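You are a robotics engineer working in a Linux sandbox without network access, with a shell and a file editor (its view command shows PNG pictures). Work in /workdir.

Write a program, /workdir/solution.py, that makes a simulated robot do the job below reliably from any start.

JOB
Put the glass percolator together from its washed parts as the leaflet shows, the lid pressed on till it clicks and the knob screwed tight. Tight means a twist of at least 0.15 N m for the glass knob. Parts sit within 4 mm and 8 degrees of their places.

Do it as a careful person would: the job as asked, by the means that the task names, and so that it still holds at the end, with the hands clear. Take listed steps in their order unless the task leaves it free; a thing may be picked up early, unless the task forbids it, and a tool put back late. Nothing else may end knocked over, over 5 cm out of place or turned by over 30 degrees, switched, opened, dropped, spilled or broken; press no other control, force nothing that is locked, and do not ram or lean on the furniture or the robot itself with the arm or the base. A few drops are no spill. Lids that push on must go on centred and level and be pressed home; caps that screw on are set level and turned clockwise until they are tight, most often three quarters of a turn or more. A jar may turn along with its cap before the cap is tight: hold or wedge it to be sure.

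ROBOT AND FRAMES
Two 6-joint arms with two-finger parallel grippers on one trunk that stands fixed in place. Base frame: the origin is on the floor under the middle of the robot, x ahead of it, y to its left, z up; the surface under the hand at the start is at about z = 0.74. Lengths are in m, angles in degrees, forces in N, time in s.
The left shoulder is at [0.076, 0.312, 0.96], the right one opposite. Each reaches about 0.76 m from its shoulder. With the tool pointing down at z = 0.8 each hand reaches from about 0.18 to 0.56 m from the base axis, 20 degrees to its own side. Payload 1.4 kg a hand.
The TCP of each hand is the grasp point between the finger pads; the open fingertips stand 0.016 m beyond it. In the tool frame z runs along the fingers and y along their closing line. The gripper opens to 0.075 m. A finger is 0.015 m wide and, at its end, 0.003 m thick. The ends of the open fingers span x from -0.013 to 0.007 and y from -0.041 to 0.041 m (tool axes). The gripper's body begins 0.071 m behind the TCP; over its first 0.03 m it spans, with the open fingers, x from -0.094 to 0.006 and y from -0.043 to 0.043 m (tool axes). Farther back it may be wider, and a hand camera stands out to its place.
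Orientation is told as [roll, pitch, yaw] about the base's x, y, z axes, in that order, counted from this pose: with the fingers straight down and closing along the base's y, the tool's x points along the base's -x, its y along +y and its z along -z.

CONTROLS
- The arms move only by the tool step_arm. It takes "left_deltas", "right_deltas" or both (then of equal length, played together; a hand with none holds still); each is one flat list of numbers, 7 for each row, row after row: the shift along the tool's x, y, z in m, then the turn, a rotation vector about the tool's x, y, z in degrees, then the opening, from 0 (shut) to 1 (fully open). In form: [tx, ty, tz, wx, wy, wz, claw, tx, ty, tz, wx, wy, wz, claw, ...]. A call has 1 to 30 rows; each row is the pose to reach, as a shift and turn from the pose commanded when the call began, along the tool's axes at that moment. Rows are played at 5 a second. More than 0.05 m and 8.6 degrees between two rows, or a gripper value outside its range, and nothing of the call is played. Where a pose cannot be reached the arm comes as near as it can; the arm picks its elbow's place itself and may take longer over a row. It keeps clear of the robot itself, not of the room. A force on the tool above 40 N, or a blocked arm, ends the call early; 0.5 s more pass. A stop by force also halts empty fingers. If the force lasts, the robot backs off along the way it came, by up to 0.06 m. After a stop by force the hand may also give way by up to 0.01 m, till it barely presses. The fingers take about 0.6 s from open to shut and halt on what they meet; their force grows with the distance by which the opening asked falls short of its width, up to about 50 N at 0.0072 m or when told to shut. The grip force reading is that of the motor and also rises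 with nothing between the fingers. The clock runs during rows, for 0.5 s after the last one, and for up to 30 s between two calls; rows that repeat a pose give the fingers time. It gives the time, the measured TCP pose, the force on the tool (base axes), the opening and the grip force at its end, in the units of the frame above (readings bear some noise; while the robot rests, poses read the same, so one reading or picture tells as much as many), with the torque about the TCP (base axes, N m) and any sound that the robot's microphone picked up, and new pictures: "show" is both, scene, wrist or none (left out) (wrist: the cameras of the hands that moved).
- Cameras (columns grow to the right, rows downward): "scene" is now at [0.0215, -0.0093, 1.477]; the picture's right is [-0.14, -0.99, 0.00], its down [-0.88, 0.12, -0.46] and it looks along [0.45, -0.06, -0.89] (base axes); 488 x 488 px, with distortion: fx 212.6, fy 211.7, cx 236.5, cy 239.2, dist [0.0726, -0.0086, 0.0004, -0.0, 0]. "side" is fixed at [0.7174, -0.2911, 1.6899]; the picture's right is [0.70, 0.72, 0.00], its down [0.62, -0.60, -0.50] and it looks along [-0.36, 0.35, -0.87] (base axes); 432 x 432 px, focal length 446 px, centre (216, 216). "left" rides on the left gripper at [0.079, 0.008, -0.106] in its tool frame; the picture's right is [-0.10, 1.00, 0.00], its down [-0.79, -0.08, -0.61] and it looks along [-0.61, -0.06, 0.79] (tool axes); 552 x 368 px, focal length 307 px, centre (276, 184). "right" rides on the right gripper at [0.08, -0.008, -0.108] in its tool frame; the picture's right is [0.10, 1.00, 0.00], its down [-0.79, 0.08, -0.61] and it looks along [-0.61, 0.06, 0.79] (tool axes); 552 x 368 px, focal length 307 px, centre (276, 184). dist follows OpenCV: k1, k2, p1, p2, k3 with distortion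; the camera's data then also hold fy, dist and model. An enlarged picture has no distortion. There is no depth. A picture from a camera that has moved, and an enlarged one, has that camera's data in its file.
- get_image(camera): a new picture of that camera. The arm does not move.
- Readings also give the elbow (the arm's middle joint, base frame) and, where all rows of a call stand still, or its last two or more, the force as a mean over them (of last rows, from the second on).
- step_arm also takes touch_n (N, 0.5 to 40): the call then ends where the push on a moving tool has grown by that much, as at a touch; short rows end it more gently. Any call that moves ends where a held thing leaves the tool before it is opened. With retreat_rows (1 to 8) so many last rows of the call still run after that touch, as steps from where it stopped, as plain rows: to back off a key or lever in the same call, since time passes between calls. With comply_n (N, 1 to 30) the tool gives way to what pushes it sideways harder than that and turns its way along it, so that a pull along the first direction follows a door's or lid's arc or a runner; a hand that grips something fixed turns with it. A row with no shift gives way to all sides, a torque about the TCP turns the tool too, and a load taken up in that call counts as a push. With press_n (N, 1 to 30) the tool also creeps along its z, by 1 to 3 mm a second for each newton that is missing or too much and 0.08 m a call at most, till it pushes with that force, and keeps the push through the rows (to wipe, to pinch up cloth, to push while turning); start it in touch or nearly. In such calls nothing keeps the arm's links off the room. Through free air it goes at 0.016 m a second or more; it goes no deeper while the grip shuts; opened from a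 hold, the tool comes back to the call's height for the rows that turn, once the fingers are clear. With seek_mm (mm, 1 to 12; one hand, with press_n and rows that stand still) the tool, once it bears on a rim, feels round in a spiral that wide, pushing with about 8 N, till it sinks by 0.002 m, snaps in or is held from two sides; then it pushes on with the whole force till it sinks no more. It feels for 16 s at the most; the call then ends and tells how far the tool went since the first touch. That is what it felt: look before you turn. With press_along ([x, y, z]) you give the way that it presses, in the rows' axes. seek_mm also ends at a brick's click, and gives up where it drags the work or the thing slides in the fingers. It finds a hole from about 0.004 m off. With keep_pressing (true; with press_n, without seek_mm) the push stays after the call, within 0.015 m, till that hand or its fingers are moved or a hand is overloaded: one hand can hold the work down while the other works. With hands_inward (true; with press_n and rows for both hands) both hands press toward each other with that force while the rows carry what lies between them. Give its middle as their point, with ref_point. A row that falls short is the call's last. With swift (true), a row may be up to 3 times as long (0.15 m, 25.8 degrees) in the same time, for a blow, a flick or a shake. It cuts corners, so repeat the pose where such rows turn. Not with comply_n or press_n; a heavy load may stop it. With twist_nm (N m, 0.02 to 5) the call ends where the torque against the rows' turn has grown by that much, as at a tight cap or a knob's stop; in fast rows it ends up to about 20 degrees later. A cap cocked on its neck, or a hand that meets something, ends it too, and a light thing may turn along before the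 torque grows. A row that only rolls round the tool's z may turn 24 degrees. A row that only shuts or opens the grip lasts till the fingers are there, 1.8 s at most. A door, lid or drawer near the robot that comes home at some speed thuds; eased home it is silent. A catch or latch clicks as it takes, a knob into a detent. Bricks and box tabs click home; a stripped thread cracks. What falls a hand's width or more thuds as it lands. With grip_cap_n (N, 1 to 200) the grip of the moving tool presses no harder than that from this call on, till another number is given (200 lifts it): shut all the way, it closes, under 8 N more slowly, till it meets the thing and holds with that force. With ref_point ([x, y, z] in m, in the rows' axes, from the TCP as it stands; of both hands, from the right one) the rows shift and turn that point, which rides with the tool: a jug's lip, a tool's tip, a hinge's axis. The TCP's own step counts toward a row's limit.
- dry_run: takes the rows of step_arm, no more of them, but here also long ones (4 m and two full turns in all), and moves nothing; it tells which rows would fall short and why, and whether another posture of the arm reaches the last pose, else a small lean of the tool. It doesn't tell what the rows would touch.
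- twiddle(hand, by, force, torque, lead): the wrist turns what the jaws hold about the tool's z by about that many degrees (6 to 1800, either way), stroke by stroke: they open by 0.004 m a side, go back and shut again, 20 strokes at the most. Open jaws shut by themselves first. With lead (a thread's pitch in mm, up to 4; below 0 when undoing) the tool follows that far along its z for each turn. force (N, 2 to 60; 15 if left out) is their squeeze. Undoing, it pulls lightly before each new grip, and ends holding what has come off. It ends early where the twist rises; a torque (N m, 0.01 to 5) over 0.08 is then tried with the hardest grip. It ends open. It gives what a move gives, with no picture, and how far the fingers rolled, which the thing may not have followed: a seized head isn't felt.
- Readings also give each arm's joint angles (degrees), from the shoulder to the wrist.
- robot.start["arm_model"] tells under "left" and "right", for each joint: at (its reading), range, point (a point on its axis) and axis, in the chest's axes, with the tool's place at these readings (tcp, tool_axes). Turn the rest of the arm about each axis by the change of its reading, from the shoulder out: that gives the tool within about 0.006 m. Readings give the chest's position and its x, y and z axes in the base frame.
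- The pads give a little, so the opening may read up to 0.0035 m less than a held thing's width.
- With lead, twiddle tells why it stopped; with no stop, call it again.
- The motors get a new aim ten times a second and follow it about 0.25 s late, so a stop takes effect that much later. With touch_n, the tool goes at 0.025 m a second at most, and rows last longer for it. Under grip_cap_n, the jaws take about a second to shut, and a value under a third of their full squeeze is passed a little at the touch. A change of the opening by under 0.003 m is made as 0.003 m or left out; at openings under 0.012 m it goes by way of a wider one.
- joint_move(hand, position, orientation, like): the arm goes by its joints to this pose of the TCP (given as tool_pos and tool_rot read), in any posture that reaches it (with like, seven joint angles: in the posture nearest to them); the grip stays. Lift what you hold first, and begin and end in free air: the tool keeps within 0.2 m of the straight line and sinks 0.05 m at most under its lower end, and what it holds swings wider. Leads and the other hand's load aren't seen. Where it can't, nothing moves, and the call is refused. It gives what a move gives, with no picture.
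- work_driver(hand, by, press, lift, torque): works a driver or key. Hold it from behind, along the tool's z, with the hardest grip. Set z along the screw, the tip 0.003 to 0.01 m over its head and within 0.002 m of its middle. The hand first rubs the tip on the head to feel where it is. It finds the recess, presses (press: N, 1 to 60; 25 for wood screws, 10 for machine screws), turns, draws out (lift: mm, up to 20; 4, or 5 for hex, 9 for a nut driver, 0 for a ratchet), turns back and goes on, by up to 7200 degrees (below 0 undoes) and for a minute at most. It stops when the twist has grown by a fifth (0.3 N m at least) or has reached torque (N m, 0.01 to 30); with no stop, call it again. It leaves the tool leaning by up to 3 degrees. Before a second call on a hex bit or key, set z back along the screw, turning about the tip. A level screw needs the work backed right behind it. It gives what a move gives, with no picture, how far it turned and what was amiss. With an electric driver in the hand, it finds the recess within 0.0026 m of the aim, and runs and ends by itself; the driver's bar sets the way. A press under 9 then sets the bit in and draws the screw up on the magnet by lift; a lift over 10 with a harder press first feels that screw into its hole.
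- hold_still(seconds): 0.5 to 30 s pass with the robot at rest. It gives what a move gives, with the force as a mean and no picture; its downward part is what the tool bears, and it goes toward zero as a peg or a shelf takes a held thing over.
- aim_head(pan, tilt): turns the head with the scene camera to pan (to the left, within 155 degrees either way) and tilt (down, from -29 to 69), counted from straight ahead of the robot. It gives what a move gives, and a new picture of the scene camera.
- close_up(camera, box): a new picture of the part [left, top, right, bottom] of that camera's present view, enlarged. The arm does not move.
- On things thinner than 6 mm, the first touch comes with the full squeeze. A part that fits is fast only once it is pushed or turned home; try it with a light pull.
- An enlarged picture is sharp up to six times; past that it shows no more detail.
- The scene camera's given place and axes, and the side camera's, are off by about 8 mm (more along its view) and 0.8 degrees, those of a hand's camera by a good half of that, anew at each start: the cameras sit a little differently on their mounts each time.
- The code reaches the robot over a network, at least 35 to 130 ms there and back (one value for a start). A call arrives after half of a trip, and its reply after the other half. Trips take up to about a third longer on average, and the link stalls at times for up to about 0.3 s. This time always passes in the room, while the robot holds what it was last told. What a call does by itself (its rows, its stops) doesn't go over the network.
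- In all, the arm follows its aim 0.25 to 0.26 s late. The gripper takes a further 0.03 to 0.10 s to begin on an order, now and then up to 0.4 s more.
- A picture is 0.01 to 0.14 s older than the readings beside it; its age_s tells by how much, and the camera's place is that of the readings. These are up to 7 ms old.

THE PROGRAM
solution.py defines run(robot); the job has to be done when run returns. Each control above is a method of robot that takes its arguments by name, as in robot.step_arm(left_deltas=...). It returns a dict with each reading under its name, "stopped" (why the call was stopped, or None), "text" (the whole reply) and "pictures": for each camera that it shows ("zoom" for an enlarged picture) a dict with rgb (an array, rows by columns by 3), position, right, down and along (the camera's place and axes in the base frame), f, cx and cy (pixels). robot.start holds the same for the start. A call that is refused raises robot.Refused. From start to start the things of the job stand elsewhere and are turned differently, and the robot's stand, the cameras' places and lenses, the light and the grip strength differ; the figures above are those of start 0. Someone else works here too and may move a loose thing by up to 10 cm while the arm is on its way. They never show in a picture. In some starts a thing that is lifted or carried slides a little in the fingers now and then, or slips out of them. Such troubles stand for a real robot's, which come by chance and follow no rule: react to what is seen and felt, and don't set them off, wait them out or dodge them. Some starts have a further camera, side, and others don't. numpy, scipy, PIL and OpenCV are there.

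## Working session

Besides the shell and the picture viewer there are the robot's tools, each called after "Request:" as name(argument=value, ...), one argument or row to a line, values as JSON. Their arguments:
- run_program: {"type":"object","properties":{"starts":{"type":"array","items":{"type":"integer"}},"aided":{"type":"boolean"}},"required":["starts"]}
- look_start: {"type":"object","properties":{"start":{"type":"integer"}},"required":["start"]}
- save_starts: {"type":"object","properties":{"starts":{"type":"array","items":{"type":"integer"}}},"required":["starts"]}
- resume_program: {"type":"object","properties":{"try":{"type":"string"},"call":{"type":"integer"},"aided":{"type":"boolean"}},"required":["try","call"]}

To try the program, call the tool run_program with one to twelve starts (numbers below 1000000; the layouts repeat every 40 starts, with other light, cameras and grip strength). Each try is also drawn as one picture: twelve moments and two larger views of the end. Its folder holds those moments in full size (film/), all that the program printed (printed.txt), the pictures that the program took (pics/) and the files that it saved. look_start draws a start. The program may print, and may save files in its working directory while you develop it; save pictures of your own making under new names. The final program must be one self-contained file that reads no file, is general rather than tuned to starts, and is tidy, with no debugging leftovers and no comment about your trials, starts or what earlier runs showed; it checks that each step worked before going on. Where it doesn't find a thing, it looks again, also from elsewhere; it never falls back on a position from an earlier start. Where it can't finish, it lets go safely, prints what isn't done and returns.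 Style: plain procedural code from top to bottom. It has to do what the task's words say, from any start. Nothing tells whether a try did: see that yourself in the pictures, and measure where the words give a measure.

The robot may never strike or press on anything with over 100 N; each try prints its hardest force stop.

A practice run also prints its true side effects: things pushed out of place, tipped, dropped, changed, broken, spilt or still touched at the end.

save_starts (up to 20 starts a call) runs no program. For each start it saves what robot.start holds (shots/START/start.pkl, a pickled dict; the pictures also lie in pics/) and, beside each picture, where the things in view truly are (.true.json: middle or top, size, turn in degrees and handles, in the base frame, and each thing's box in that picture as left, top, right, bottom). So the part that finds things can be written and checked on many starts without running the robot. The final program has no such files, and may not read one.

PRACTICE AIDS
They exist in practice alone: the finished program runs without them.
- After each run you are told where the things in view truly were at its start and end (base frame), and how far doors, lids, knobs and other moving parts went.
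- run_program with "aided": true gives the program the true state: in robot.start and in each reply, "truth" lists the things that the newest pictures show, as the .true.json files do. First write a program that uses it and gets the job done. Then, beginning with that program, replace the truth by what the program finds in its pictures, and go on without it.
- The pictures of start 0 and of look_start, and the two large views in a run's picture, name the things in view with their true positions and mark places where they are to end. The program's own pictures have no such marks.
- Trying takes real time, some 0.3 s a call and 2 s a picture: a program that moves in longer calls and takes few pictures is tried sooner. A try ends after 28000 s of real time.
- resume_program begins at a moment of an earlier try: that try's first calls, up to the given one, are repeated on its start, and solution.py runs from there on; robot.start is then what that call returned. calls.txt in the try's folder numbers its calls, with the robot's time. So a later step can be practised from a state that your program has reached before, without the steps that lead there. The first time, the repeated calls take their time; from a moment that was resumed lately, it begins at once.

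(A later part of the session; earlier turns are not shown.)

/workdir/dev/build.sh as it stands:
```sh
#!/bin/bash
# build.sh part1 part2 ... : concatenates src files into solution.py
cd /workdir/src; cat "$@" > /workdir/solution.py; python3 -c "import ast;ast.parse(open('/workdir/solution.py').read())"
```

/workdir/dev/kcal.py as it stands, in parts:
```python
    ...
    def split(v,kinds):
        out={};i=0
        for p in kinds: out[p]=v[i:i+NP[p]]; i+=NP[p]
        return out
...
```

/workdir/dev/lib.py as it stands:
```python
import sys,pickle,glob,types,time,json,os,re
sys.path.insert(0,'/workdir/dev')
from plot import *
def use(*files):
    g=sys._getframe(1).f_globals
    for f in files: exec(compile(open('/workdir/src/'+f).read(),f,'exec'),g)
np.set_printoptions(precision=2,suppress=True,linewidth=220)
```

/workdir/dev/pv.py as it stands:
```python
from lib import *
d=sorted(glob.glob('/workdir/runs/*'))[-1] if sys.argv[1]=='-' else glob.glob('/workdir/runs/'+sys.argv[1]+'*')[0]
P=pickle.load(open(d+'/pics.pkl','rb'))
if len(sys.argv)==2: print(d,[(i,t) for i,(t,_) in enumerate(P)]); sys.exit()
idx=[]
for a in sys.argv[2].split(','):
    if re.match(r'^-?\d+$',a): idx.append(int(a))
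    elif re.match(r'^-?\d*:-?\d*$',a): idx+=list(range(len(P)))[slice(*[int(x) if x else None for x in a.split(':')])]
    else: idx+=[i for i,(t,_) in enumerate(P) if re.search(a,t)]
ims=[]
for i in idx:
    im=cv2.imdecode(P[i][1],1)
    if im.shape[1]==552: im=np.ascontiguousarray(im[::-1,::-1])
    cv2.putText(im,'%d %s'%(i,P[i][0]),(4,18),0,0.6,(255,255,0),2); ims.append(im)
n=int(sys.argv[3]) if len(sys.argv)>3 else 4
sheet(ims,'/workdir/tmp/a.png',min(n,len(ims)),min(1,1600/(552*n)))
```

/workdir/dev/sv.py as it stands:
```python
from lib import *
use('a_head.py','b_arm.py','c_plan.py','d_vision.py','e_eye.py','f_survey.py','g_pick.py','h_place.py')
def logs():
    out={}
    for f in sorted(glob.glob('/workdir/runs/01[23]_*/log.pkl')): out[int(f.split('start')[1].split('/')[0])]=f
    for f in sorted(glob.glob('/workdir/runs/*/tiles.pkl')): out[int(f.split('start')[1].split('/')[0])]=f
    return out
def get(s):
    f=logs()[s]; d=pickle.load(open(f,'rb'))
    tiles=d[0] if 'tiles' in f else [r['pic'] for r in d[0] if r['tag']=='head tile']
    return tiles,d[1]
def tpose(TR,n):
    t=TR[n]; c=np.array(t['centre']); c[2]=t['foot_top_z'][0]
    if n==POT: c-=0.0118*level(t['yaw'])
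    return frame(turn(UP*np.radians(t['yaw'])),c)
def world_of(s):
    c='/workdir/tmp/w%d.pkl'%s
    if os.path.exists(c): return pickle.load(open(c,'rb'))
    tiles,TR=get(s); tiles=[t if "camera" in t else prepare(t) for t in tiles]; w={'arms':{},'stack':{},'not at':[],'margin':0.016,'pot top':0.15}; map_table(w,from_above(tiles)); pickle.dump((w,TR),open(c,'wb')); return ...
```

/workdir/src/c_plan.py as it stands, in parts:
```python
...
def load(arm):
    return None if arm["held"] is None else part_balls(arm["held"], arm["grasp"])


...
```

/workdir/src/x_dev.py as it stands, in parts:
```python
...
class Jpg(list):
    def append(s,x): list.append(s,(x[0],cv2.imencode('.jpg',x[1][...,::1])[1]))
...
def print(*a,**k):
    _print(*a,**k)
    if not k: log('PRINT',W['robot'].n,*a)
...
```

View /workdir/tmp/b.png

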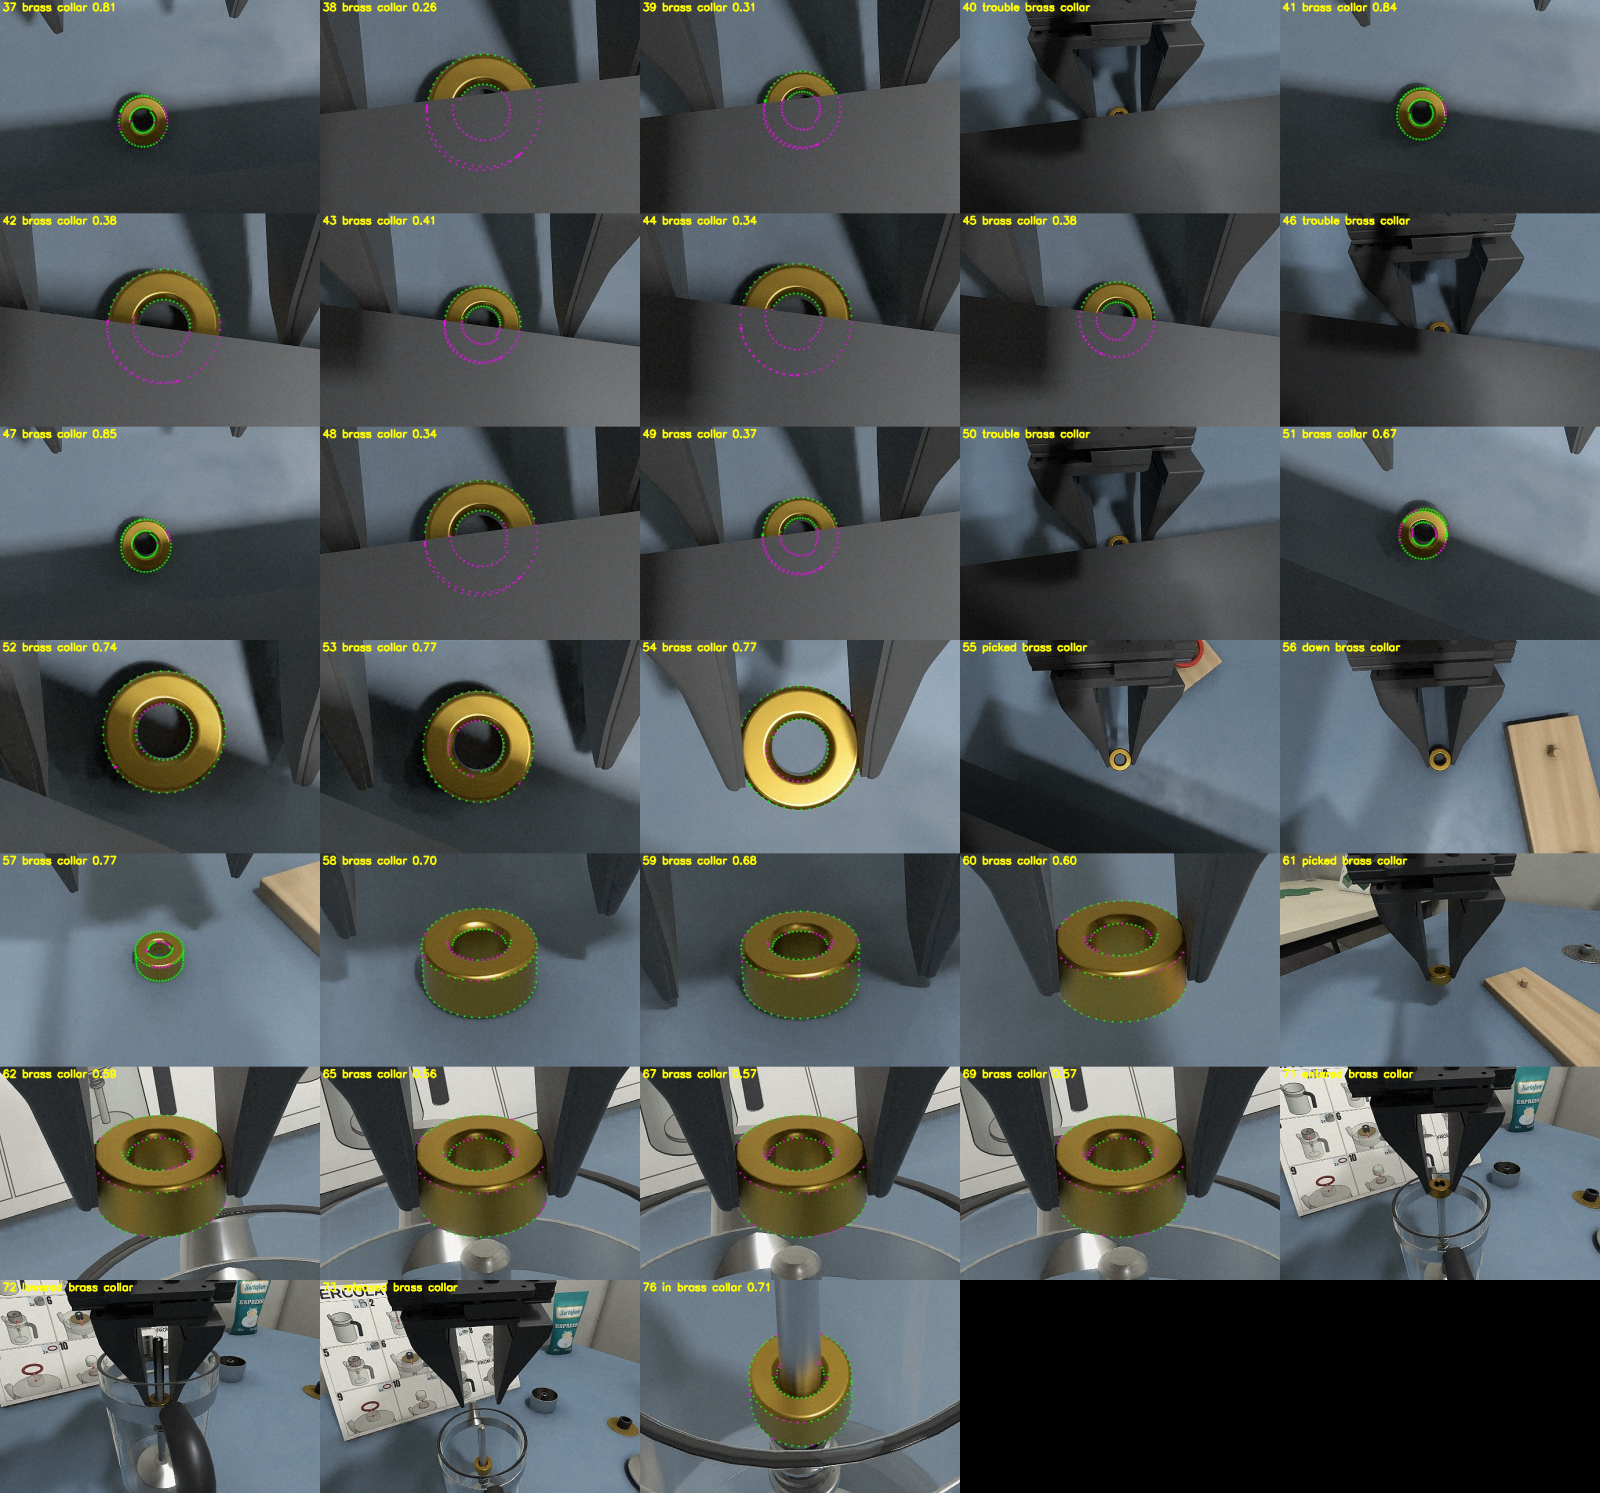

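View /workdir/tmp/a.png

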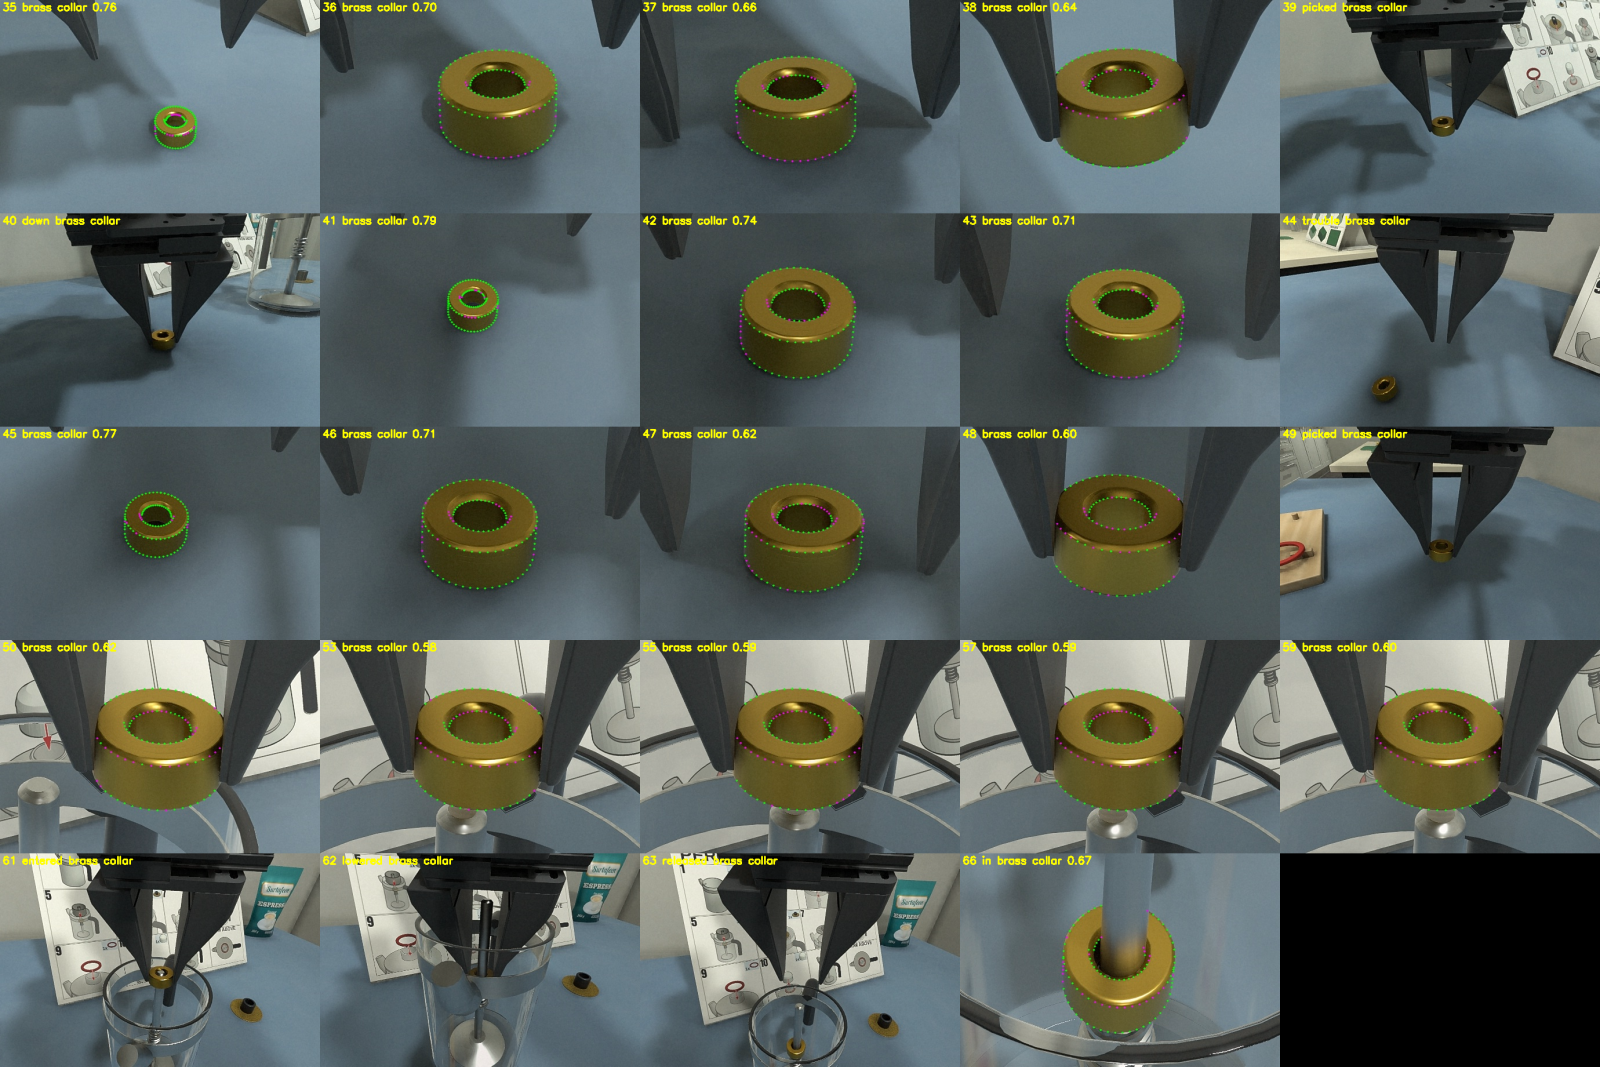

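```bash
cd /workdir; python3 dev/pv.py 035_start1 'spring' 4; grep -h "look basket spring" runs/035_start*/log.txt | awk '{print}' | head -0; for s in 3 12 22 0 5 7 9; do grep -A5 "route spring" runs/035_start$s/log.txt | cut -c1-120; done
```

```text
  68 route spring cost=0.14 left=1.0 yaw=2.32 pitch=-22.0 goal=0.0
   look basket spring s0.64 d [-2.72 -5.   -1.47] tilt [-0.56 -0.17]
   look basket spring s0.57 d [-0.07 -0.04  0.32] tilt [-0.35 -0.17]
   look basket spring s0.56 d [ 0.54 -0.45 -0.51] tilt [-0.39 -0.27]
   look basket spring s0.55 d [-0.3  -0.02  0.45] tilt [-1.32  1.07]
  80 picked spring grasp=[ 2.12 -0.16 20.36] open=12.7 pitch=-21.59 roll=0.96 true-pot [ 81.72 388.68] z 47 tilt 2 | bel
  63 route spring cost=0.5 left=0.0 yaw=42.18 pitch=-22.0 goal=0.0
   look basket spring s0.60 d [-3.91  2.79  3.66] tilt [ 0.31 -0.34]
   look basket spring s0.56 d [-0.82  0.2   0.2 ] tilt [ 0.36 -0.45]
   look basket spring s0.53 d [ 0.74 -0.07 -0.19] tilt [ 0.32 -0.45]
   look basket spring s0.47 d [0.01 0.04 0.1 ] tilt [-0.23 -0.02]
  75 picked spring grasp=[ 3.22 -0.02 21.88] open=12.7 pitch=-21.8 roll=0.3 true-pot [-23.33 239.23] z 42 tilt 0 | bel [
  65 route spring cost=1.96 left=1.0 yaw=35.94 pitch=-28.0 goal=0.0
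   look basket spring s0.32 d [  9.84   2.91 -10.65] tilt [-4.49  2.12]
  tipped basket spring s0.47 at [570.24 210.67 751.23] axis [0.78 0.62 0.02]
  71 route spring cost=5.47 left=1.0 yaw=38.61 pitch=-46.0 goal=[  0.28   0.24   0.74 -15.21  36.  ]
   look basket spring s0.52 d [-2.57 -2.    1.35] tilt [45.26 35.11]
   look basket spring s0.54 d [-0.36 -0.15 -0.26] tilt [45.78 34.45]
   look basket spring s0.27 d [ 2.63  3.04 -0.78] tilt [44.61 35.94]
   look basket spring s0.52 d [-3.43 -2.38  1.25] tilt [45.97 34.19]
  87 picked spring grasp=[9.04 0.35 2.94] open=12.9 pitch=-136.04 roll=-1.07 true-pot [139.2  221.78] z 42 tilt 91 | bel
--
  93 route spring cost=0.61 left=0.0 yaw=67.9 pitch=-28.0 goal=0.0
   look basket spring s0.51 d [7.89 7.22 2.78] tilt [-0.09 -0.39]
   look basket spring s0.54 d [ 0.42 -1.34  1.1 ] tilt [ 0.3  -0.16]
   look basket spring s0.54 d [ 1.    0.1  -0.14] tilt [ 0.09 -0.11]
   look basket spring s0.58 d [-0.   -0.11  0.14] tilt [ 0.1  -0.34]
  108 picked spring grasp=[ 4.17  0.02 20.5 ] open=12.9 pitch=-27.68 roll=-0.35 true-pot [-150.8   250.78] z 42 tilt 180
  62 route spring cost=1.08 left=0.0 yaw=51.52 pitch=-28.0 goal=0.0
   look basket spring s0.48 d [-18.31   7.1   -2.27] tilt [ 1.55 -2.75]
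   look basket spring s0.50 d [-0.23 -3.57  3.26] tilt [1.36 0.7 ]
   look basket spring s0.51 d [ 1.02  1.69 -1.15] tilt [0.79 0.4 ]
   look basket spring s0.47 d [ 0.35  0.38 -0.07] tilt [0.92 0.96]
  87 picked spring grasp=[ 4.53  0.   21.93] open=12.6 pitch=-29.11 roll=-0.12 true-pot [-128.45  226.85] z 41 tilt 1 | 
  59 route spring cost=0.44 left=1.0 yaw=8.08 pitch=-28.0 goal=0.0
   look basket spring s0.46 d [-1.88 -8.   -0.17] tilt [-0.85  0.7 ]
   look basket spring s0.52 d [-0.72 -0.85  1.14] tilt [0.03 0.09]
   look basket spring s0.55 d [ 0.9   0.35 -0.49] tilt [0.11 0.04]
   look basket spring s0.54 d [-0.18 -0.02  0.42] tilt [-0.89 -0.16]
  75 picked spring grasp=[ 4.93  0.04 19.62] open=12.9 pitch=-28.07 roll=-0.15 true-pot [ 77.1  467.77] z 50 tilt 1 | be
  57 route spring cost=0.8 left=0.0 yaw=63.07 pitch=-28.0 goal=0.0
   look basket spring s0.55 d [-10.73   5.21   5.54] tilt [ 0.58 -0.27]
   look basket spring s0.54 d [-0.17 -0.85  0.54] tilt [ 0.82 -0.55]
   look basket spring s0.49 d [ 1.16  0.17 -0.46] tilt [ 0.64 -0.51]
   look basket spring s0.54 d [-0.37 -0.85  0.69] tilt [ 0.57 -0.66]
  69 picked spring grasp=[ 5.19  0.07 20.7 ] open=12.9 pitch=-27.81 roll=-0.66 true-pot [-134.21  222.2 ] z 44 tilt 0 | 
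  71 route spring cost=0.57 left=1.0 yaw=-3.57 pitch=-22.0 goal=0.0
   look basket spring s0.48 d [-4.03  0.77  2.7 ] tilt [ 0.84 -0.84]
   look basket spring s0.52 d [ 0.44 -0.75 -0.36] tilt [0.68 0.17]
   look basket spring s0.52 d [0.35 0.58 0.01] tilt [ 0.49 -0.11]
   look basket spring s0.49 d [0.03 0.06 0.41] tilt [ 0.19 -0.17]
  83 picked spring grasp=[ 2.63  0.07 20.01] open=12.8 pitch=-22.43 roll=-0.07 true-pot [118.96 251.09] z 47 tilt 0 | be
```

View /workdir/tmp/a.png

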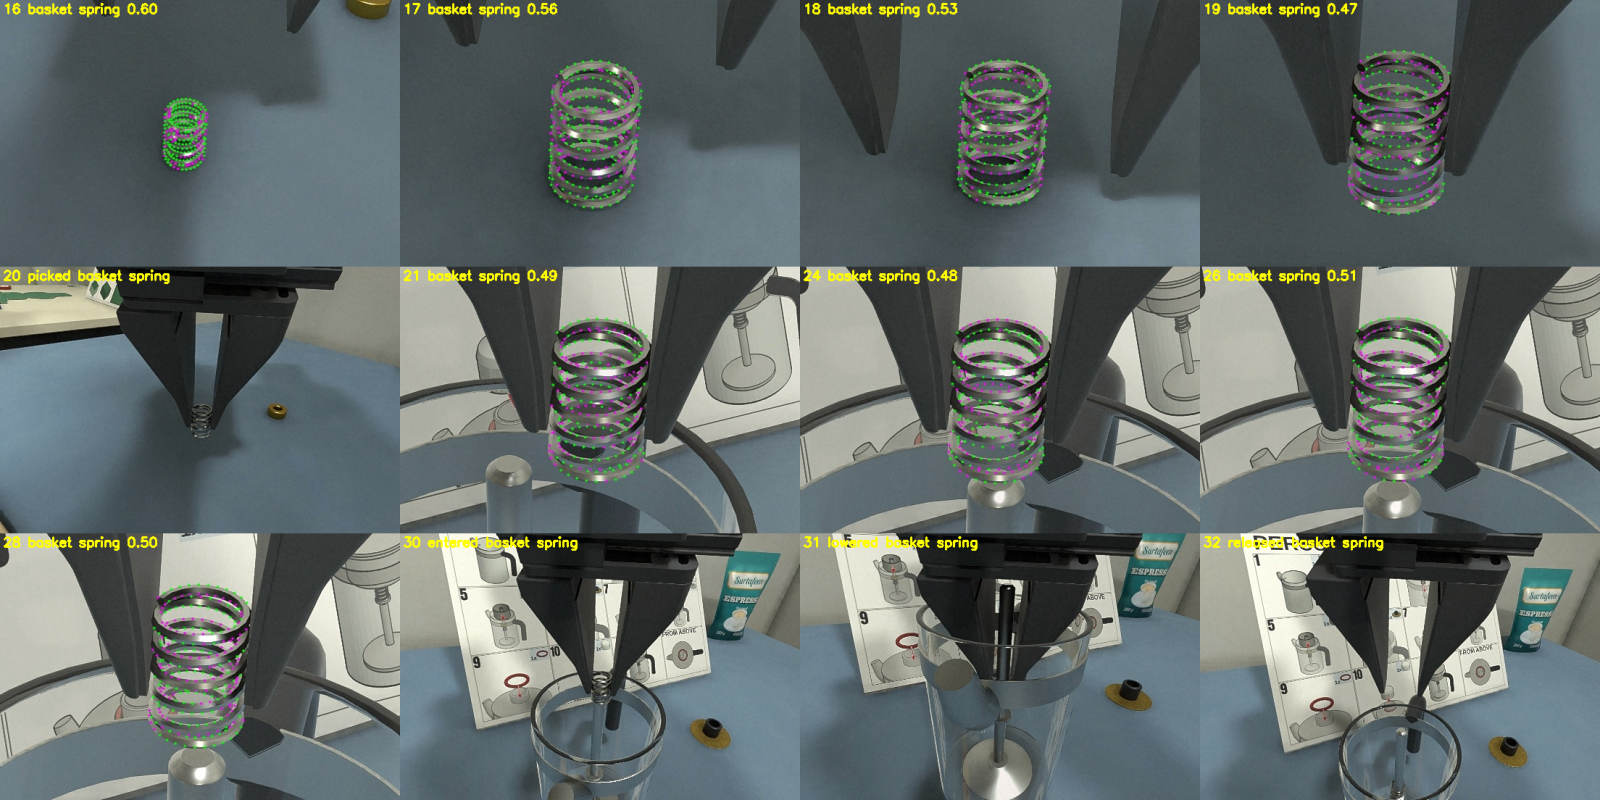

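```bash
cd /workdir; cat dev/pv.py
```

```text
from lib import *
d=sorted(glob.glob('/workdir/runs/*'))[-1] if sys.argv[1]=='-' else glob.glob('/workdir/runs/'+sys.argv[1]+'*')[0]
P=pickle.load(open(d+'/pics.pkl','rb'))
if len(sys.argv)==2: print(d,[(i,t) for i,(t,_) in enumerate(P)]); sys.exit()
idx=[]
for a in sys.argv[2].split(','):
    if re.match(r'^-?\d+$',a): idx.append(int(a))
    elif re.match(r'^-?\d*:-?\d*$',a): idx+=list(range(len(P)))[slice(*[int(x) if x else None for x in a.split(':')])]
    else: idx+=[i for i,(t,_) in enumerate(P) if re.search(a,t)]
ims=[]
for i in idx:
    im=cv2.imdecode(P[i][1],1)
    if im.shape[1]==552: im=np.ascontiguousarray(im[::-1,::-1])
    cv2.putText(im,'%d %s'%(i,P[i][0]),(4,18),0,0.6,(255,255,0),2); ims.append(im)
n=int(sys.argv[3]) if len(sys.argv)>3 else 4
sheet(ims,'/workdir/tmp/a.png',min(n,len(ims)),min(1,1600/(552*n)))
```

```bash
cd /workdir; sed -i "s#else glob.glob('/workdir/runs/'+sys.argv\[1\]+'\*')\[0\]#else sorted(glob.glob('/workdir/runs/'+sys.argv[1]+'*'))[0]#" dev/pv.py; python3 dev/pv.py 035_start1 '16:30' 4
```

```text
(no output)
```

View /workdir/tmp/a.png

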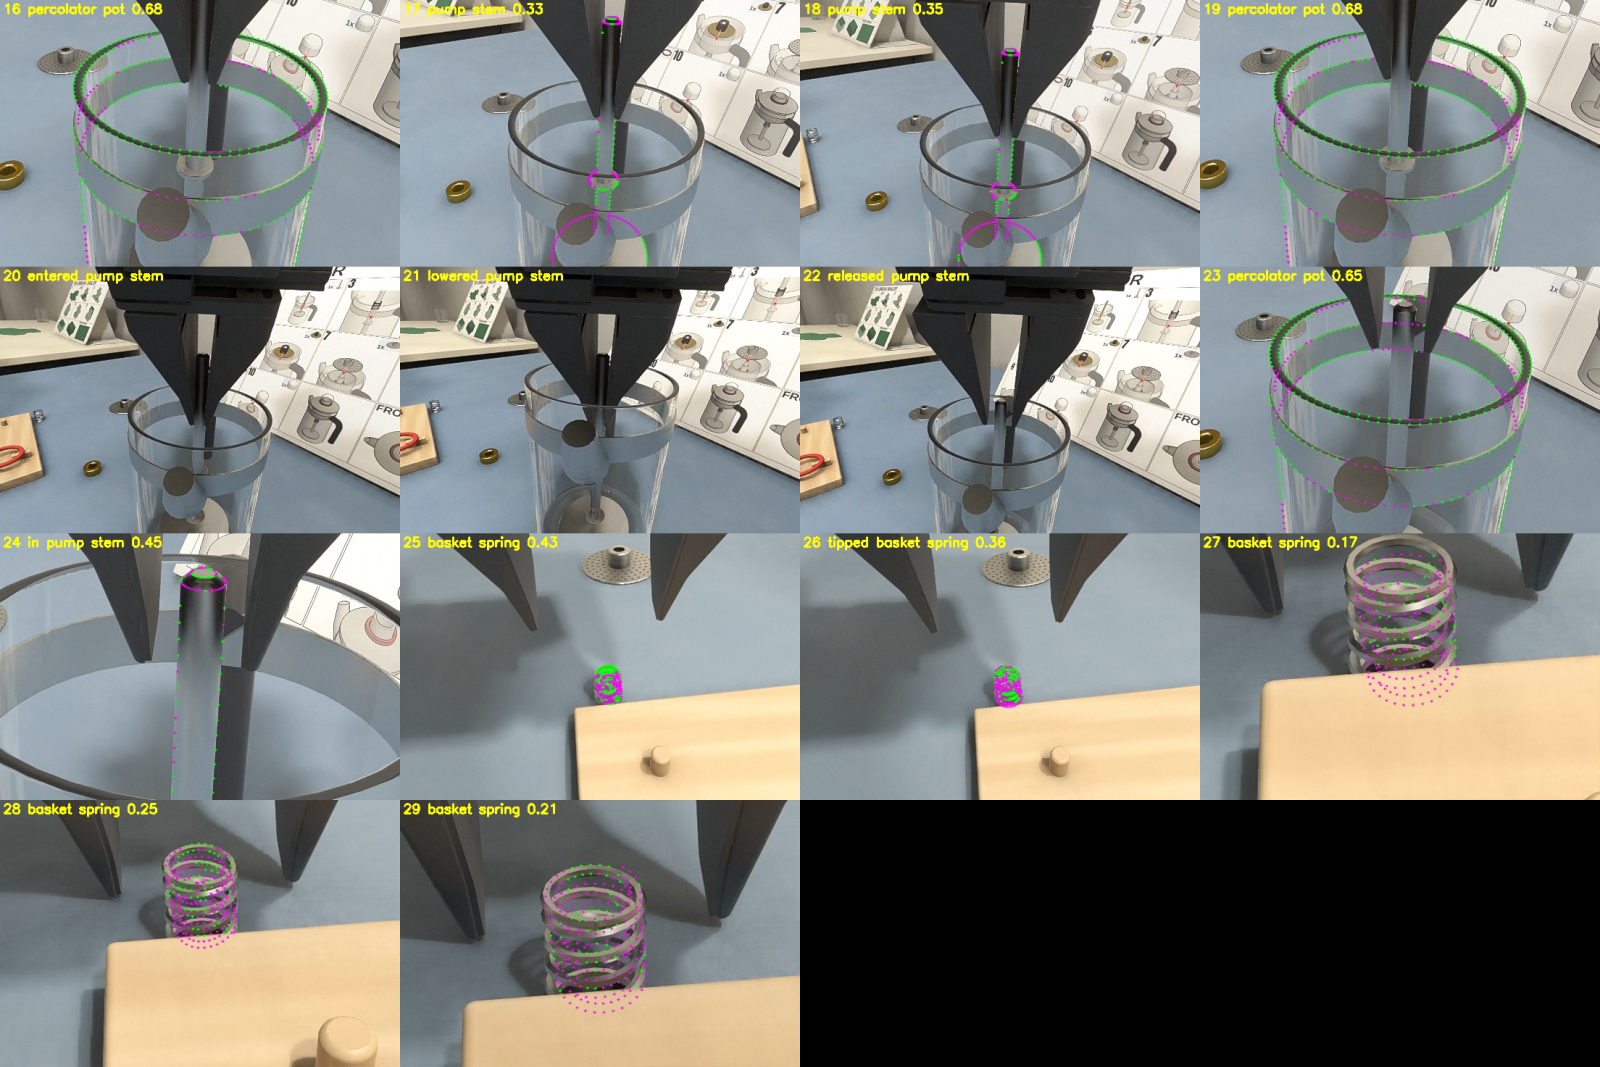

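```bash
cd /workdir; for n in "pump stem" "brass collar" "coffee basket" "mesh filter" "spreader plate" "glass knob"; do echo == $n; grep -h "stacked $n" runs/035_*/log.txt runs/034_*/log.txt | cut -c12-120 | sed "s/$n//" | awk -v k="$n" 'k!="pump stem" || NR%9==0' ; done
```

```text
== pump stem
 s0.47 top [ -0.04  -1.01 145.98] z 4.0 tilt [-0.05  0.31]
 s0.55 top [ -0.66  -0.53 146.1 ] z 4.1 tilt [-0.33  0.11]
 s0.45 top [ -1.09   0.09 146.05] z 4.0 tilt [-0.39 -0.05]
 s0.57 top [ -0.51  -0.85 146.03] z 4.0 tilt [0.06 0.3 ]
 s0.55 top [ -0.1    0.37 146.  ] z 4.0 tilt [-0.14  0.08]
 s0.46 top [ -1.15   0.51 146.09] z 4.1 tilt [-0.19 -0.26]
 s0.46 top [ -1.3    0.54 146.04] z 4.0 tilt [0.34 0.25]
 s0.46 top [ -0.67   0.21 146.04] z 4.0 tilt [-0.19 -0.01]
 s0.49 top [ -0.95  -0.58 146.1 ] z 4.1 tilt [-0.11  0.04]
 s0.61 top [ -0.42   0.27 146.11] z 4.1 tilt [-0.09 -0.01]
 s0.41 top [ -1.16  -0.2  146.01] z 4.0 tilt [0.33 0.13]
 s0.39 top [ -0.78  -0.16 146.01] z 4.0 tilt [-0.16 -0.19]
 s0.49 top [ -0.82  -0.25 146.08] z 4.1 tilt [-0.    0.34]
 s0.54 top [ -0.99   0.34 146.05] z 4.0 tilt [0.29 0.15]
 s0.52 top [  0.75   0.91 146.05] z 4.0 tilt [-0.2   0.29]
 s0.45 top [ -0.94   0.58 146.03] z 4.0 tilt [0.2  0.13]
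 s0.42 top [ -1.06  -0.16 146.01] z 4.0 tilt [0.09 0.31]
== brass collar
 s0.71 top [-0.6   0.25 90.29] z 81.3 tilt [ 0.92 -0.26]
 s0.57 top [-1.34 -0.7  89.64] z 80.6 tilt [-0.99  0.49]
 s0.67 top [-1.28  0.64 89.64] z 80.6 tilt [-1.14 -0.32]
 s0.72 top [-0.69 -0.1  90.44] z 81.4 tilt [0.41 0.31]
 s0.80 top [-1.23  1.03 90.15] z 81.2 tilt [-0.81 -0.08]
 s0.62 top [-1.19 -0.14 89.73] z 80.7 tilt [0.77 0.87]
 s0.76 top [-1.82  0.98 89.87] z 80.9 tilt [-0.74  0.11]
 s0.80 top [-0.98  0.56 89.86] z 80.9 tilt [ 0.51 -0.04]
 s0.72 top [-0.18  1.26 90.25] z 81.2 tilt [ 1.05 -0.31]
 s0.69 top [-2.05  0.11 89.9 ] z 80.9 tilt [-1.01 -0.29]
 s0.78 top [-0.91 -0.62 90.45] z 81.5 tilt [-0.24  1.28]
 s0.78 top [-1.43  0.45 90.19] z 81.2 tilt [0.71 0.49]
 s0.79 top [-0.17  1.32 90.29] z 81.3 tilt [-0.74 -0.09]
 s0.47 top [-1.1   0.1  86.72] z 77.7 tilt [0.95 1.15]
== coffee basket
 s0.68 top [ -1.41  -0.63 124.81] z 88.8 tilt [0.08 0.14]
 s0.64 top [ -0.89  -0.45 124.7 ] z 88.7 tilt [-0.13  0.03]
 s0.64 top [ -1.22   0.43 124.88] z 88.9 tilt [-0.13  0.18]
 s0.64 top [ -1.09  -0.44 124.69] z 88.7 tilt [-0.14  0.05]
 s0.67 top [ -1.33   1.07 124.73] z 88.7 tilt [-0.4 -0.1]
 s0.63 top [ -1.81   0.85 124.68] z 88.7 tilt [-0.15  0.07]
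 s0.69 top [ -0.54   0.21 124.7 ] z 88.7 tilt [-0.02  0.22]
 s0.65 top [ -1.35  -0.63 124.89] z 88.9 tilt [0.17 0.07]
 s0.67 top [ -0.67   0.14 124.89] z 88.9 tilt [ 0.03 -0.1 ]
 s0.60 top [ -0.96  -0.11 124.4 ] z 88.4 tilt [ 0.13 -0.31]
 s0.63 top [ -1.33  -0.63 124.95] z 88.9 tilt [-0.    0.13]
 s0.65 top [ -1.34   0.64 124.71] z 88.7 tilt [0.06 0.03]
 s0.64 top [ -1.83   0.17 124.72] z 88.7 tilt [-0.32 -0.21]
 s0.68 top [ -1.52  -0.01 124.72] z 88.7 tilt [ 0.48 -0.11]
== mesh filter
 s0.70 top [ -0.64  -1.12 111.43] z 91.4 tilt [-0.2   0.17]
 s0.69 top [ -1.69  -0.35 111.46] z 91.5 tilt [-0.05 -0.14]
 s0.68 top [ -1.44   0.61 111.22] z 91.2 tilt [-0.12 -0.13]
 s0.63 top [ -1.36  -1.7  111.03] z 91.0 tilt [-0.09  0.1 ]
 s0.72 top [ -1.52   0.75 111.43] z 91.4 tilt [-0.33  0.04]
 s0.68 top [ -2.07   0.27 111.34] z 91.3 tilt [-0.06  0.12]
 s0.67 top [ -2.2   -0.14 111.31] z 91.3 tilt [0.1  0.53]
 s0.62 top [ -1.5   -0.44 111.23] z 91.2 tilt [0.03 0.15]
 s0.70 top [ -0.74  -0.01 112.03] z 92.0 tilt [-0.07  0.06]
 s0.66 top [ -1.46  -0.1  111.19] z 91.2 tilt [-0.2  -0.12]
 s0.17 top [  0.   0. 111.] z 91.0 tilt [0. 0.]
 s0.65 top [ -1.82  -0.63 110.95] z 90.9 tilt [-0.1   0.21]
 s0.71 top [ -2.19   0.43 111.64] z 91.6 tilt [-0.44  0.08]
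 s0.45 top [ -1.58  -0.3  110.01] z 90.0 tilt [-0.12  0.63]
== spreader plate
 s0.60 top [ -0.16  -0.74 140.1 ] z 125.1 tilt [ 0.06 -0.14]
 s0.63 top [ -0.97  -0.98 139.27] z 124.3 tilt [-0.55  0.37]
 s0.58 top [ -0.68   0.69 139.49] z 124.5 tilt [-0.12 -0.37]
 s0.60 top [ -1.03  -1.33 139.39] z 124.4 tilt [0.2  0.47]
 s0.54 top [ -0.69   0.26 140.45] z 125.5 tilt [-0.05  0.15]
 s0.56 top [ -1.87  -0.72 139.23] z 124.2 tilt [0.33 0.21]
 s0.58 top [  0.05  -1.2  138.69] z 123.7 tilt [-0.34  0.26]
 s0.56 top [ -1.35  -0.67 139.49] z 124.5 tilt [-0.09  0.48]
 s0.60 top [  0.52  -0.52 138.73] z 123.7 tilt [ 0.24 -0.33]
 s0.61 top [ -0.17  -0.27 139.62] z 124.6 tilt [-0.14 -0.36]
 s0.56 top [ -0.37   0.35 141.66] z 126.7 tilt [0.06 0.05]
 s0.62 top [ -1.77  -0.74 139.24] z 124.2 tilt [0.3  0.41]
 s0.55 top [ -1.29   0.98 140.5 ] z 125.5 tilt [-0.18  0.19]
 s0.65 top [ -1.09   0.1  139.29] z 124.3 tilt [0.17 0.16]
== glass knob
 s0.69 top [  0.27   0.07 174.08] z 146.1 tilt [-0.21 -0.08]
 s0.66 top [  0.01  -0.12 174.08] z 146.1 tilt [ 0.05 -0.18]
 s0.68 top [  0.12   0.18 174.06] z 146.1 tilt [0.01 0.08]
 s0.65 top [  0.11   0.22 174.01] z 146.0 tilt [-0.11  0.31]
 s0.67 top [  0.12   0.34 173.9 ] z 145.9 tilt [ 0.15 -0.38]
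 s0.64 top [  0.05   0.21 174.14] z 146.1 tilt [-0.34  0.14]
 s0.60 top [  0.35  -0.2  174.05] z 146.1 tilt [-0.43 -0.37]
 s0.71 top [  0.24  -0.06 174.09] z 146.1 tilt [-0.18 -0.31]
 s0.63 top [  0.19   0.29 173.93] z 145.9 tilt [ 0.04 -0.2 ]
 s0.66 top [  0.24   0.01 174.1 ] z 146.1 tilt [-0.11  0.18]
```

```bash
cd /workdir; ls dev shots | head -80; cat dev/lib.py | head -40; python3 - <<'E'
import pickle,numpy as np
s=pickle.load(open('/workdir/shots/20/start.pkl','rb'))
np.set_printoptions(precision=3,suppress=True)
for k,v in s['arm_model']['left'].items(): print(k,np.array(v).tolist())
E
```

```text
dev:
an1.py
b.sh
b2.py
b3.py
b4.py
build.sh
bundle.py
dry.py
dry2.py
e1.py
ed.py
explib.py
explib2.py
finger.py
finger2.py
first.py
geo.py
kcal.py
kcal0.py
kin.py
lib.py
look.py
models.py
o1.py
o2.py
o3.py
o4.py
o5.py
o6.py
o7.py
o8.py
o9.py
ov.py
plot.py
pv.py
rt.py
show.py
sv.py
t1.py
t_mount.py
t_truth.py
views.py
vis.py

shots:
0
1
10
11
12
13
14
15
16
17
18
19
2
20
21
22
23
24
25
26
27
3
4
5
6
7
8
9
import sys,pickle,glob,types,time,json,os,re
sys.path.insert(0,'/workdir/dev')
from plot import *
def use(*files):
    g=sys._getframe(1).f_globals
    for f in files: exec(compile(open('/workdir/src/'+f).read(),f,'exec'),g)
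np.set_printoptions(precision=2,suppress=True,linewidth=220)
at [-19.49, 7.54, 0.0, 91.08, 83.19, 90.98, -18.6]
range [[-148.0, 173.0], [-88.0, 118.0], [0.0, 0.0], [2.0, 175.0], [-88.0, 88.0], [2.0, 178.0], [-118.0, 118.0]]
point [[0.06, 0.3, -0.0409], [0.0789, 0.3066, 0.0], [0.0789, 0.3066, 0.0], [0.1115, 0.3182, 0.2617], [0.3484, 0.402, 0.2843], [0.3834, 0.4144, 0.2091], [0.3449, 0.4015, 0.1751]]
axis [[0.0, 0.0, -1.0], [-0.3336, 0.9427, 0.0], [0.0, 0.0, 0.0], [-0.3336, 0.9427, 0.0], [-0.3336, 0.9427, 0.0], [0.9422, 0.3334, -0.0317], [0.0356, -0.0056, 0.9994]]
slides [False, False, False, False, False, False, False]
tcp [0.2963, 0.4015, 0.0457]
tool_axes [[-0.9993, -0.0154, 0.0355], [-0.0151, 0.9999, 0.0061], [-0.0356, 0.0056, -0.9994]]
```

```bash
cd /workdir; cat dev/dry2.py | head -50; cat > dev/r1.py <<'E'
from lib import *
import numpy as np
out=[]
for s in range(28):
    st=pickle.load(open('/workdir/shots/%d/start.pkl'%s,'rb'))
    T=json.load(open(glob.glob('/workdir/shots/%d/pics/*scene.true.json'%s)[0]))
    T=T if isinstance(T,list) else T.get('things',T)
    ch=np.array(st['chest position'])
    row=[]
    for t in T:
        c=np.array(t['centre']); d=min(np.hypot(c[0]-0.06-ch[0],c[1]-y-ch[1]) for y in (0.3,-0.3))
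        if 'leaf' in t['name'] or 'bag' in t['name'] or 'board' in t['name']: continue
        row.append((round(d,3),t['name'].split()[-1],c[:2].tolist()))
    print(s,ch,sorted(row)[::-1][:2])
E
python3 dev/r1.py
```

```text
from sv import *
from scipy.optimize import least_squares
D,arm=pickle.load(open('/workdir/tmp/dry.pkl','rb'))
bad=np.array([d[0] for d in D]); Q=np.array([d[3] for d in D]); C,r=body_balls(arm,Q,0.04); P,_,pts=forward(arm,Q)
def clear(x,each=False):
    c=C.copy(); rr=r.copy()
    c[:,36]=carry(P,x[4:7][None]/1000)[:,0]; rr[36]=x[7]/1000
    rr[:26]+=x[8]/1000; rr[26:32]+=x[9]/1000; rr[32:34]+=x[10]/1000; rr[37:]+=x[11]/1000
    d=box_distance(c,np.array([-0.2,-x[3]/1000,x[1]/1000]),np.array([x[0],x[3],x[2]])/1000)-rr
    aside=np.linalg.norm(c[...,:2]-arm['base'][:2],axis=-1)-x[12]/1000; above=c[...,2]-1.01
    d2=np.hypot(np.maximum(aside,0),np.maximum(above,0))+np.minimum(np.maximum(aside,above),0)-rr
    d=np.minimum(d,d2)*1000
    return d if each else d.min(1)
x0=np.array([155,800,895,470,80,0,-112,24,0,0,0,0,50.])
def res(x):
    d=clear(x)-10
    return np.r_[np.where(bad,d,np.minimum(d,0)),(x-x0)*0.05]
s=least_squares(res,x0,loss='soft_l1',f_scale=2); print(s.x.round(1))
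d=clear(s.x); k=clear(s.x,True).argmin(1)
print(np.percentile(d[bad],[0,5,25,50,75,95,100]).round(1),np.percentile(d[~bad],[0,1,5,10,25]).round(1))
for i in np.argsort(-np.abs(s.fun[:len(D)]))[:22]: print(bad[i],k[i],d[i].round(),P[i,:3,3],round(D[i][4]),round(D[i][5]),C[i,k[i]],Q[i].round())
0 [-0.    0.    0.96] [(np.float64(0.492), 'plate', [0.552, 0.316]), (np.float64(0.479), 'basket', [0.529, -0.203])]
1 [0.   0.   0.96] [(np.float64(0.49), 'pot', [0.458, 0.014]), (np.float64(0.482), 'plate', [0.542, 0.288])]
2 [ 0.   -0.    0.96] [(np.float64(0.663), 'plate', [0.679, -0.063]), (np.float64(0.571), 'stem', [0.599, 0.111])]
3 [0.   0.   0.96] [(np.float64(0.572), 'filter', [0.587, 0.078]), (np.float64(0.533), 'knob', [0.585, -0.21])]
4 [ 0.   -0.    0.96] [(np.float64(0.585), 'collar', [0.614, 0.113]), (np.float64(0.564), 'plate', [0.544, 0.011])]
5 [-0.   -0.    0.96] [(np.float64(0.596), 'basket', [0.599, -0.046]), (np.float64(0.554), 'lid', [0.61, -0.232])]
6 [-0.   -0.    0.96] [(np.float64(0.569), 'plate', [0.617, 0.183]), (np.float64(0.532), 'knob', [0.547, -0.087])]
7 [-0.    0.    0.96] [(np.float64(0.555), 'basket', [0.529, -0.003]), (np.float64(0.528), 'knob', [0.585, -0.241])]
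8 [0.   0.   0.96] [(np.float64(0.486), 'collar', [0.539, 0.216]), (np.float64(0.427), 'plate', [0.478, 0.212])]
9 [ 0.   -0.    0.96] [(np.float64(0.567), 'knob', [0.542, 0.002]), (np.float64(0.545), 'basket', [0.59, -0.173])]
10 [-0.    0.    0.96] [(np.float64(0.674), 'knob', [0.723, 0.179]), (np.float64(0.657), 'filter', [0.687, 0.103])]
11 [-0.    0.    0.96] [(np.float64(0.567), 'stem', [0.598, 0.121]), (np.float64(0.531), 'filter', [0.574, -0.167])]
12 [-0.   -0.    0.96] [(np.float64(0.573), 'collar', [0.593, 0.09]), (np.float64(0.48), 'filter', [0.538, -0.347])]
13 [ 0.   -0.    0.96] [(np.float64(0.568), 'plate', [0.601, 0.127]), (np.float64(0.489), 'pot', [0.481, -0.051])]
14 [-0.   -0.    0.96] [(np.float64(0.496), 'filter', [0.528, -0.136]), (np.float64(0.445), 'pot', [0.407, 0.022])]
15 [-0.    0.    0.96] [(np.float64(0.484), 'pot', [0.469, -0.042]), (np.float64(0.392), 'basket', [0.439, -0.199])]
16 [-0.   -0.    0.96] [(np.float64(0.487), 'pot', [0.489, -0.069]), (np.float64(0.482), 'basket', [0.491, -0.515])]
17 [0.   0.   0.96] [(np.float64(0.499), 'collar', [0.492, 0.051]), (np.float64(0.493), 'basket', [0.553, -0.32])]
18 [-0.    0.    0.96] [(np.float64(0.547), 'plate', [0.579, 0.128]), (np.float64(0.518), 'collar', [0.572, 0.223])]
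19 [ 0.   -0.    0.96] [(np.float64(0.512), 'collar', [0.548, 0.144]), (np.float64(0.493), 'plate', [0.551, 0.343])]
20 [-0.    0.    0.96] [(np.float64(0.723), 'collar', [0.736, 0.045]), (np.float64(0.589), 'plate', [0.57, 0.006])]
21 [-0.   -0.    0.96] [(np.float64(0.586), 'stem', [0.58, 0.03]), (np.float64(0.513), 'basket', [0.545, -0.134])]
22 [ 0.   -0.    0.96] [(np.float64(0.519), 'spring', [0.573, 0.22]), (np.float64(0.487), 'plate', [0.536, 0.195])]
23 [-0.    0.    0.96] [(np.float64(0.718), 'filter', [0.775, -0.233]), (np.float64(0.597), 'stem', [0.587, -0.02])]
24 [-0.    0.    0.96] [(np.float64(0.469), 'collar', [0.505, 0.151]), (np.float64(0.434), 'basket', [0.494, -0.312])]
25 [-0.    0.    0.96] [(np.float64(0.549), 'stem', [0.536, 0.026]), (np.float64(0.518), 'filter', [0.577, -0.271])]
26 [-0.    0.    0.96] [(np.float64(0.596), 'stem', [0.589, -0.025]), (np.float64(0.543), 'collar', [0.585, 0.163])]
27 [ 0.   -0.    0.96] [(np.float64(0.508), 'stem', [0.541, 0.138]), (np.float64(0.486), 'plate', [0.545, 0.264])]
```

```bash
cd /workdir; cat dev/ed.py dev/b.sh; grep -c "^survey" runs/03[45]_*/log.txt | tr '\n' ' '; echo; grep -h "^survey" runs/03[45]_*/log.txt | grep -vc "'pot'"; grep -B12 "stacked mesh filter s0.17" runs/034_*/log.txt | cut -c1-200; grep STATE runs/035_start22/log.txt | tr '\n' ' '
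```

```text
def sub(f,a,b,n=1):
    s=open('/workdir/src/'+f).read(); assert s.count(a)>=1,(f,a); assert n==0 or s.count(a)==1,('many',f,a); open('/workdir/src/'+f,'w').write(s.replace(a,b))
def fn(f,name,new):
    """replace a top-level function"""
    import re
    s=open('/workdir/src/'+f).read(); m=re.search(r'^def %s\(.*?(?=^\S|\Z)'%name,s,re.S|re.M); assert m,(f,name)
    tail='\n\n\n' if m.end()<len(s) else '\n'
    open('/workdir/src/'+f,'w').write(s[:m.start()]+(new.strip('\n')+tail if new.strip() else '')+s[m.end():])
#!/bin/bash
cd /workdir; dev/build.sh $(cd src; ls [a-w]_*.py) "$@"
runs/034_start0/log.txt:13 runs/034_start12/log.txt:12 runs/034_start15/log.txt:7 runs/034_start22/log.txt:10 runs/034_start3/log.txt:4 runs/034_start8/log.txt:4 runs/035_start0/log.txt:5 runs/035_start1/log.txt:3 runs/035_start12/log.txt:2 runs/035_start22/log.txt:9 runs/035_start3/log.txt:1 runs/035_start5/log.txt:2 runs/035_start7/log.txt:1 runs/035_start9/log.txt:2 
0
runs/034_start15/log.txt-   stacked pump stem s0.53 top [ -0.87  -0.52 146.  ] z 4.0 tilt [-0.03  0.32]
runs/034_start15/log.txt-   look mesh filter s0.68 d [-0.06 -0.03  0.07] tilt [-0.13 -0.11]
runs/034_start15/log.txt-   look percolator pot s0.56 d [ 0.06 -0.43 -0.19] tilt [-0.24  0.04]
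runs/034_start15/log.txt-  266 line filter step=[-0.11  1.04 -0.13] miss=0.84 q=[30.31 36.59 71.02 50.33 89.5   0.9 ]
runs/034_start15/log.txt-   look mesh filter s0.67 d [ 0.02  0.03 -0.02] tilt [-0.29 -0.28]
runs/034_start15/log.txt-   look percolator pot s0.55 d [-0.1   0.81  0.3 ] tilt [-0.39 -0.04]
runs/034_start15/log.txt-  275 line filter step=[ 0.07  1.06 -0.09] miss=0.54 q=[30.21 36.54 71.   50.28 89.5   0.9 ]
runs/034_start15/log.txt-  278 entered filter ok=1.0 true-pot [-0.17 -2.39] z 141 tilt 1 | bel [ -1.57  -1.53 141.93] F [-2. -2. -2.]
runs/034_start15/log.txt-  280 lowered filter  true-pot [9.83 4.61] z 123 tilt 6 | bel [ 11.54   6.62 124.5 ] F [ 1. -1. 10.]
runs/034_start15/log.txt-  283 released filter  true-pot [-0.17 -0.39] z 91 tilt 0 F [0. 0. 0.]
runs/034_start15/log.txt-   look percolator pot s0.61 d [-0.32 -0.81  0.37] tilt [ 0.2  -0.57]
runs/034_start15/log.txt-   stacked pump stem s0.48 top [  0.97   0.62 146.07] z 4.1 tilt [ 0.01 -0.32]
runs/034_start15/log.txt:   stacked mesh filter s0.17 top [  0.   0. 111.] z 91.0 tilt [0. 0.]
STATE 20 pump stem STATE 65 basket spring STATE 136 brass collar STATE 177 coffee basket STATE 217 mesh filter STATE 256 spreader plate STATE 313 pot lid STATE 395 sealing ring 
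```

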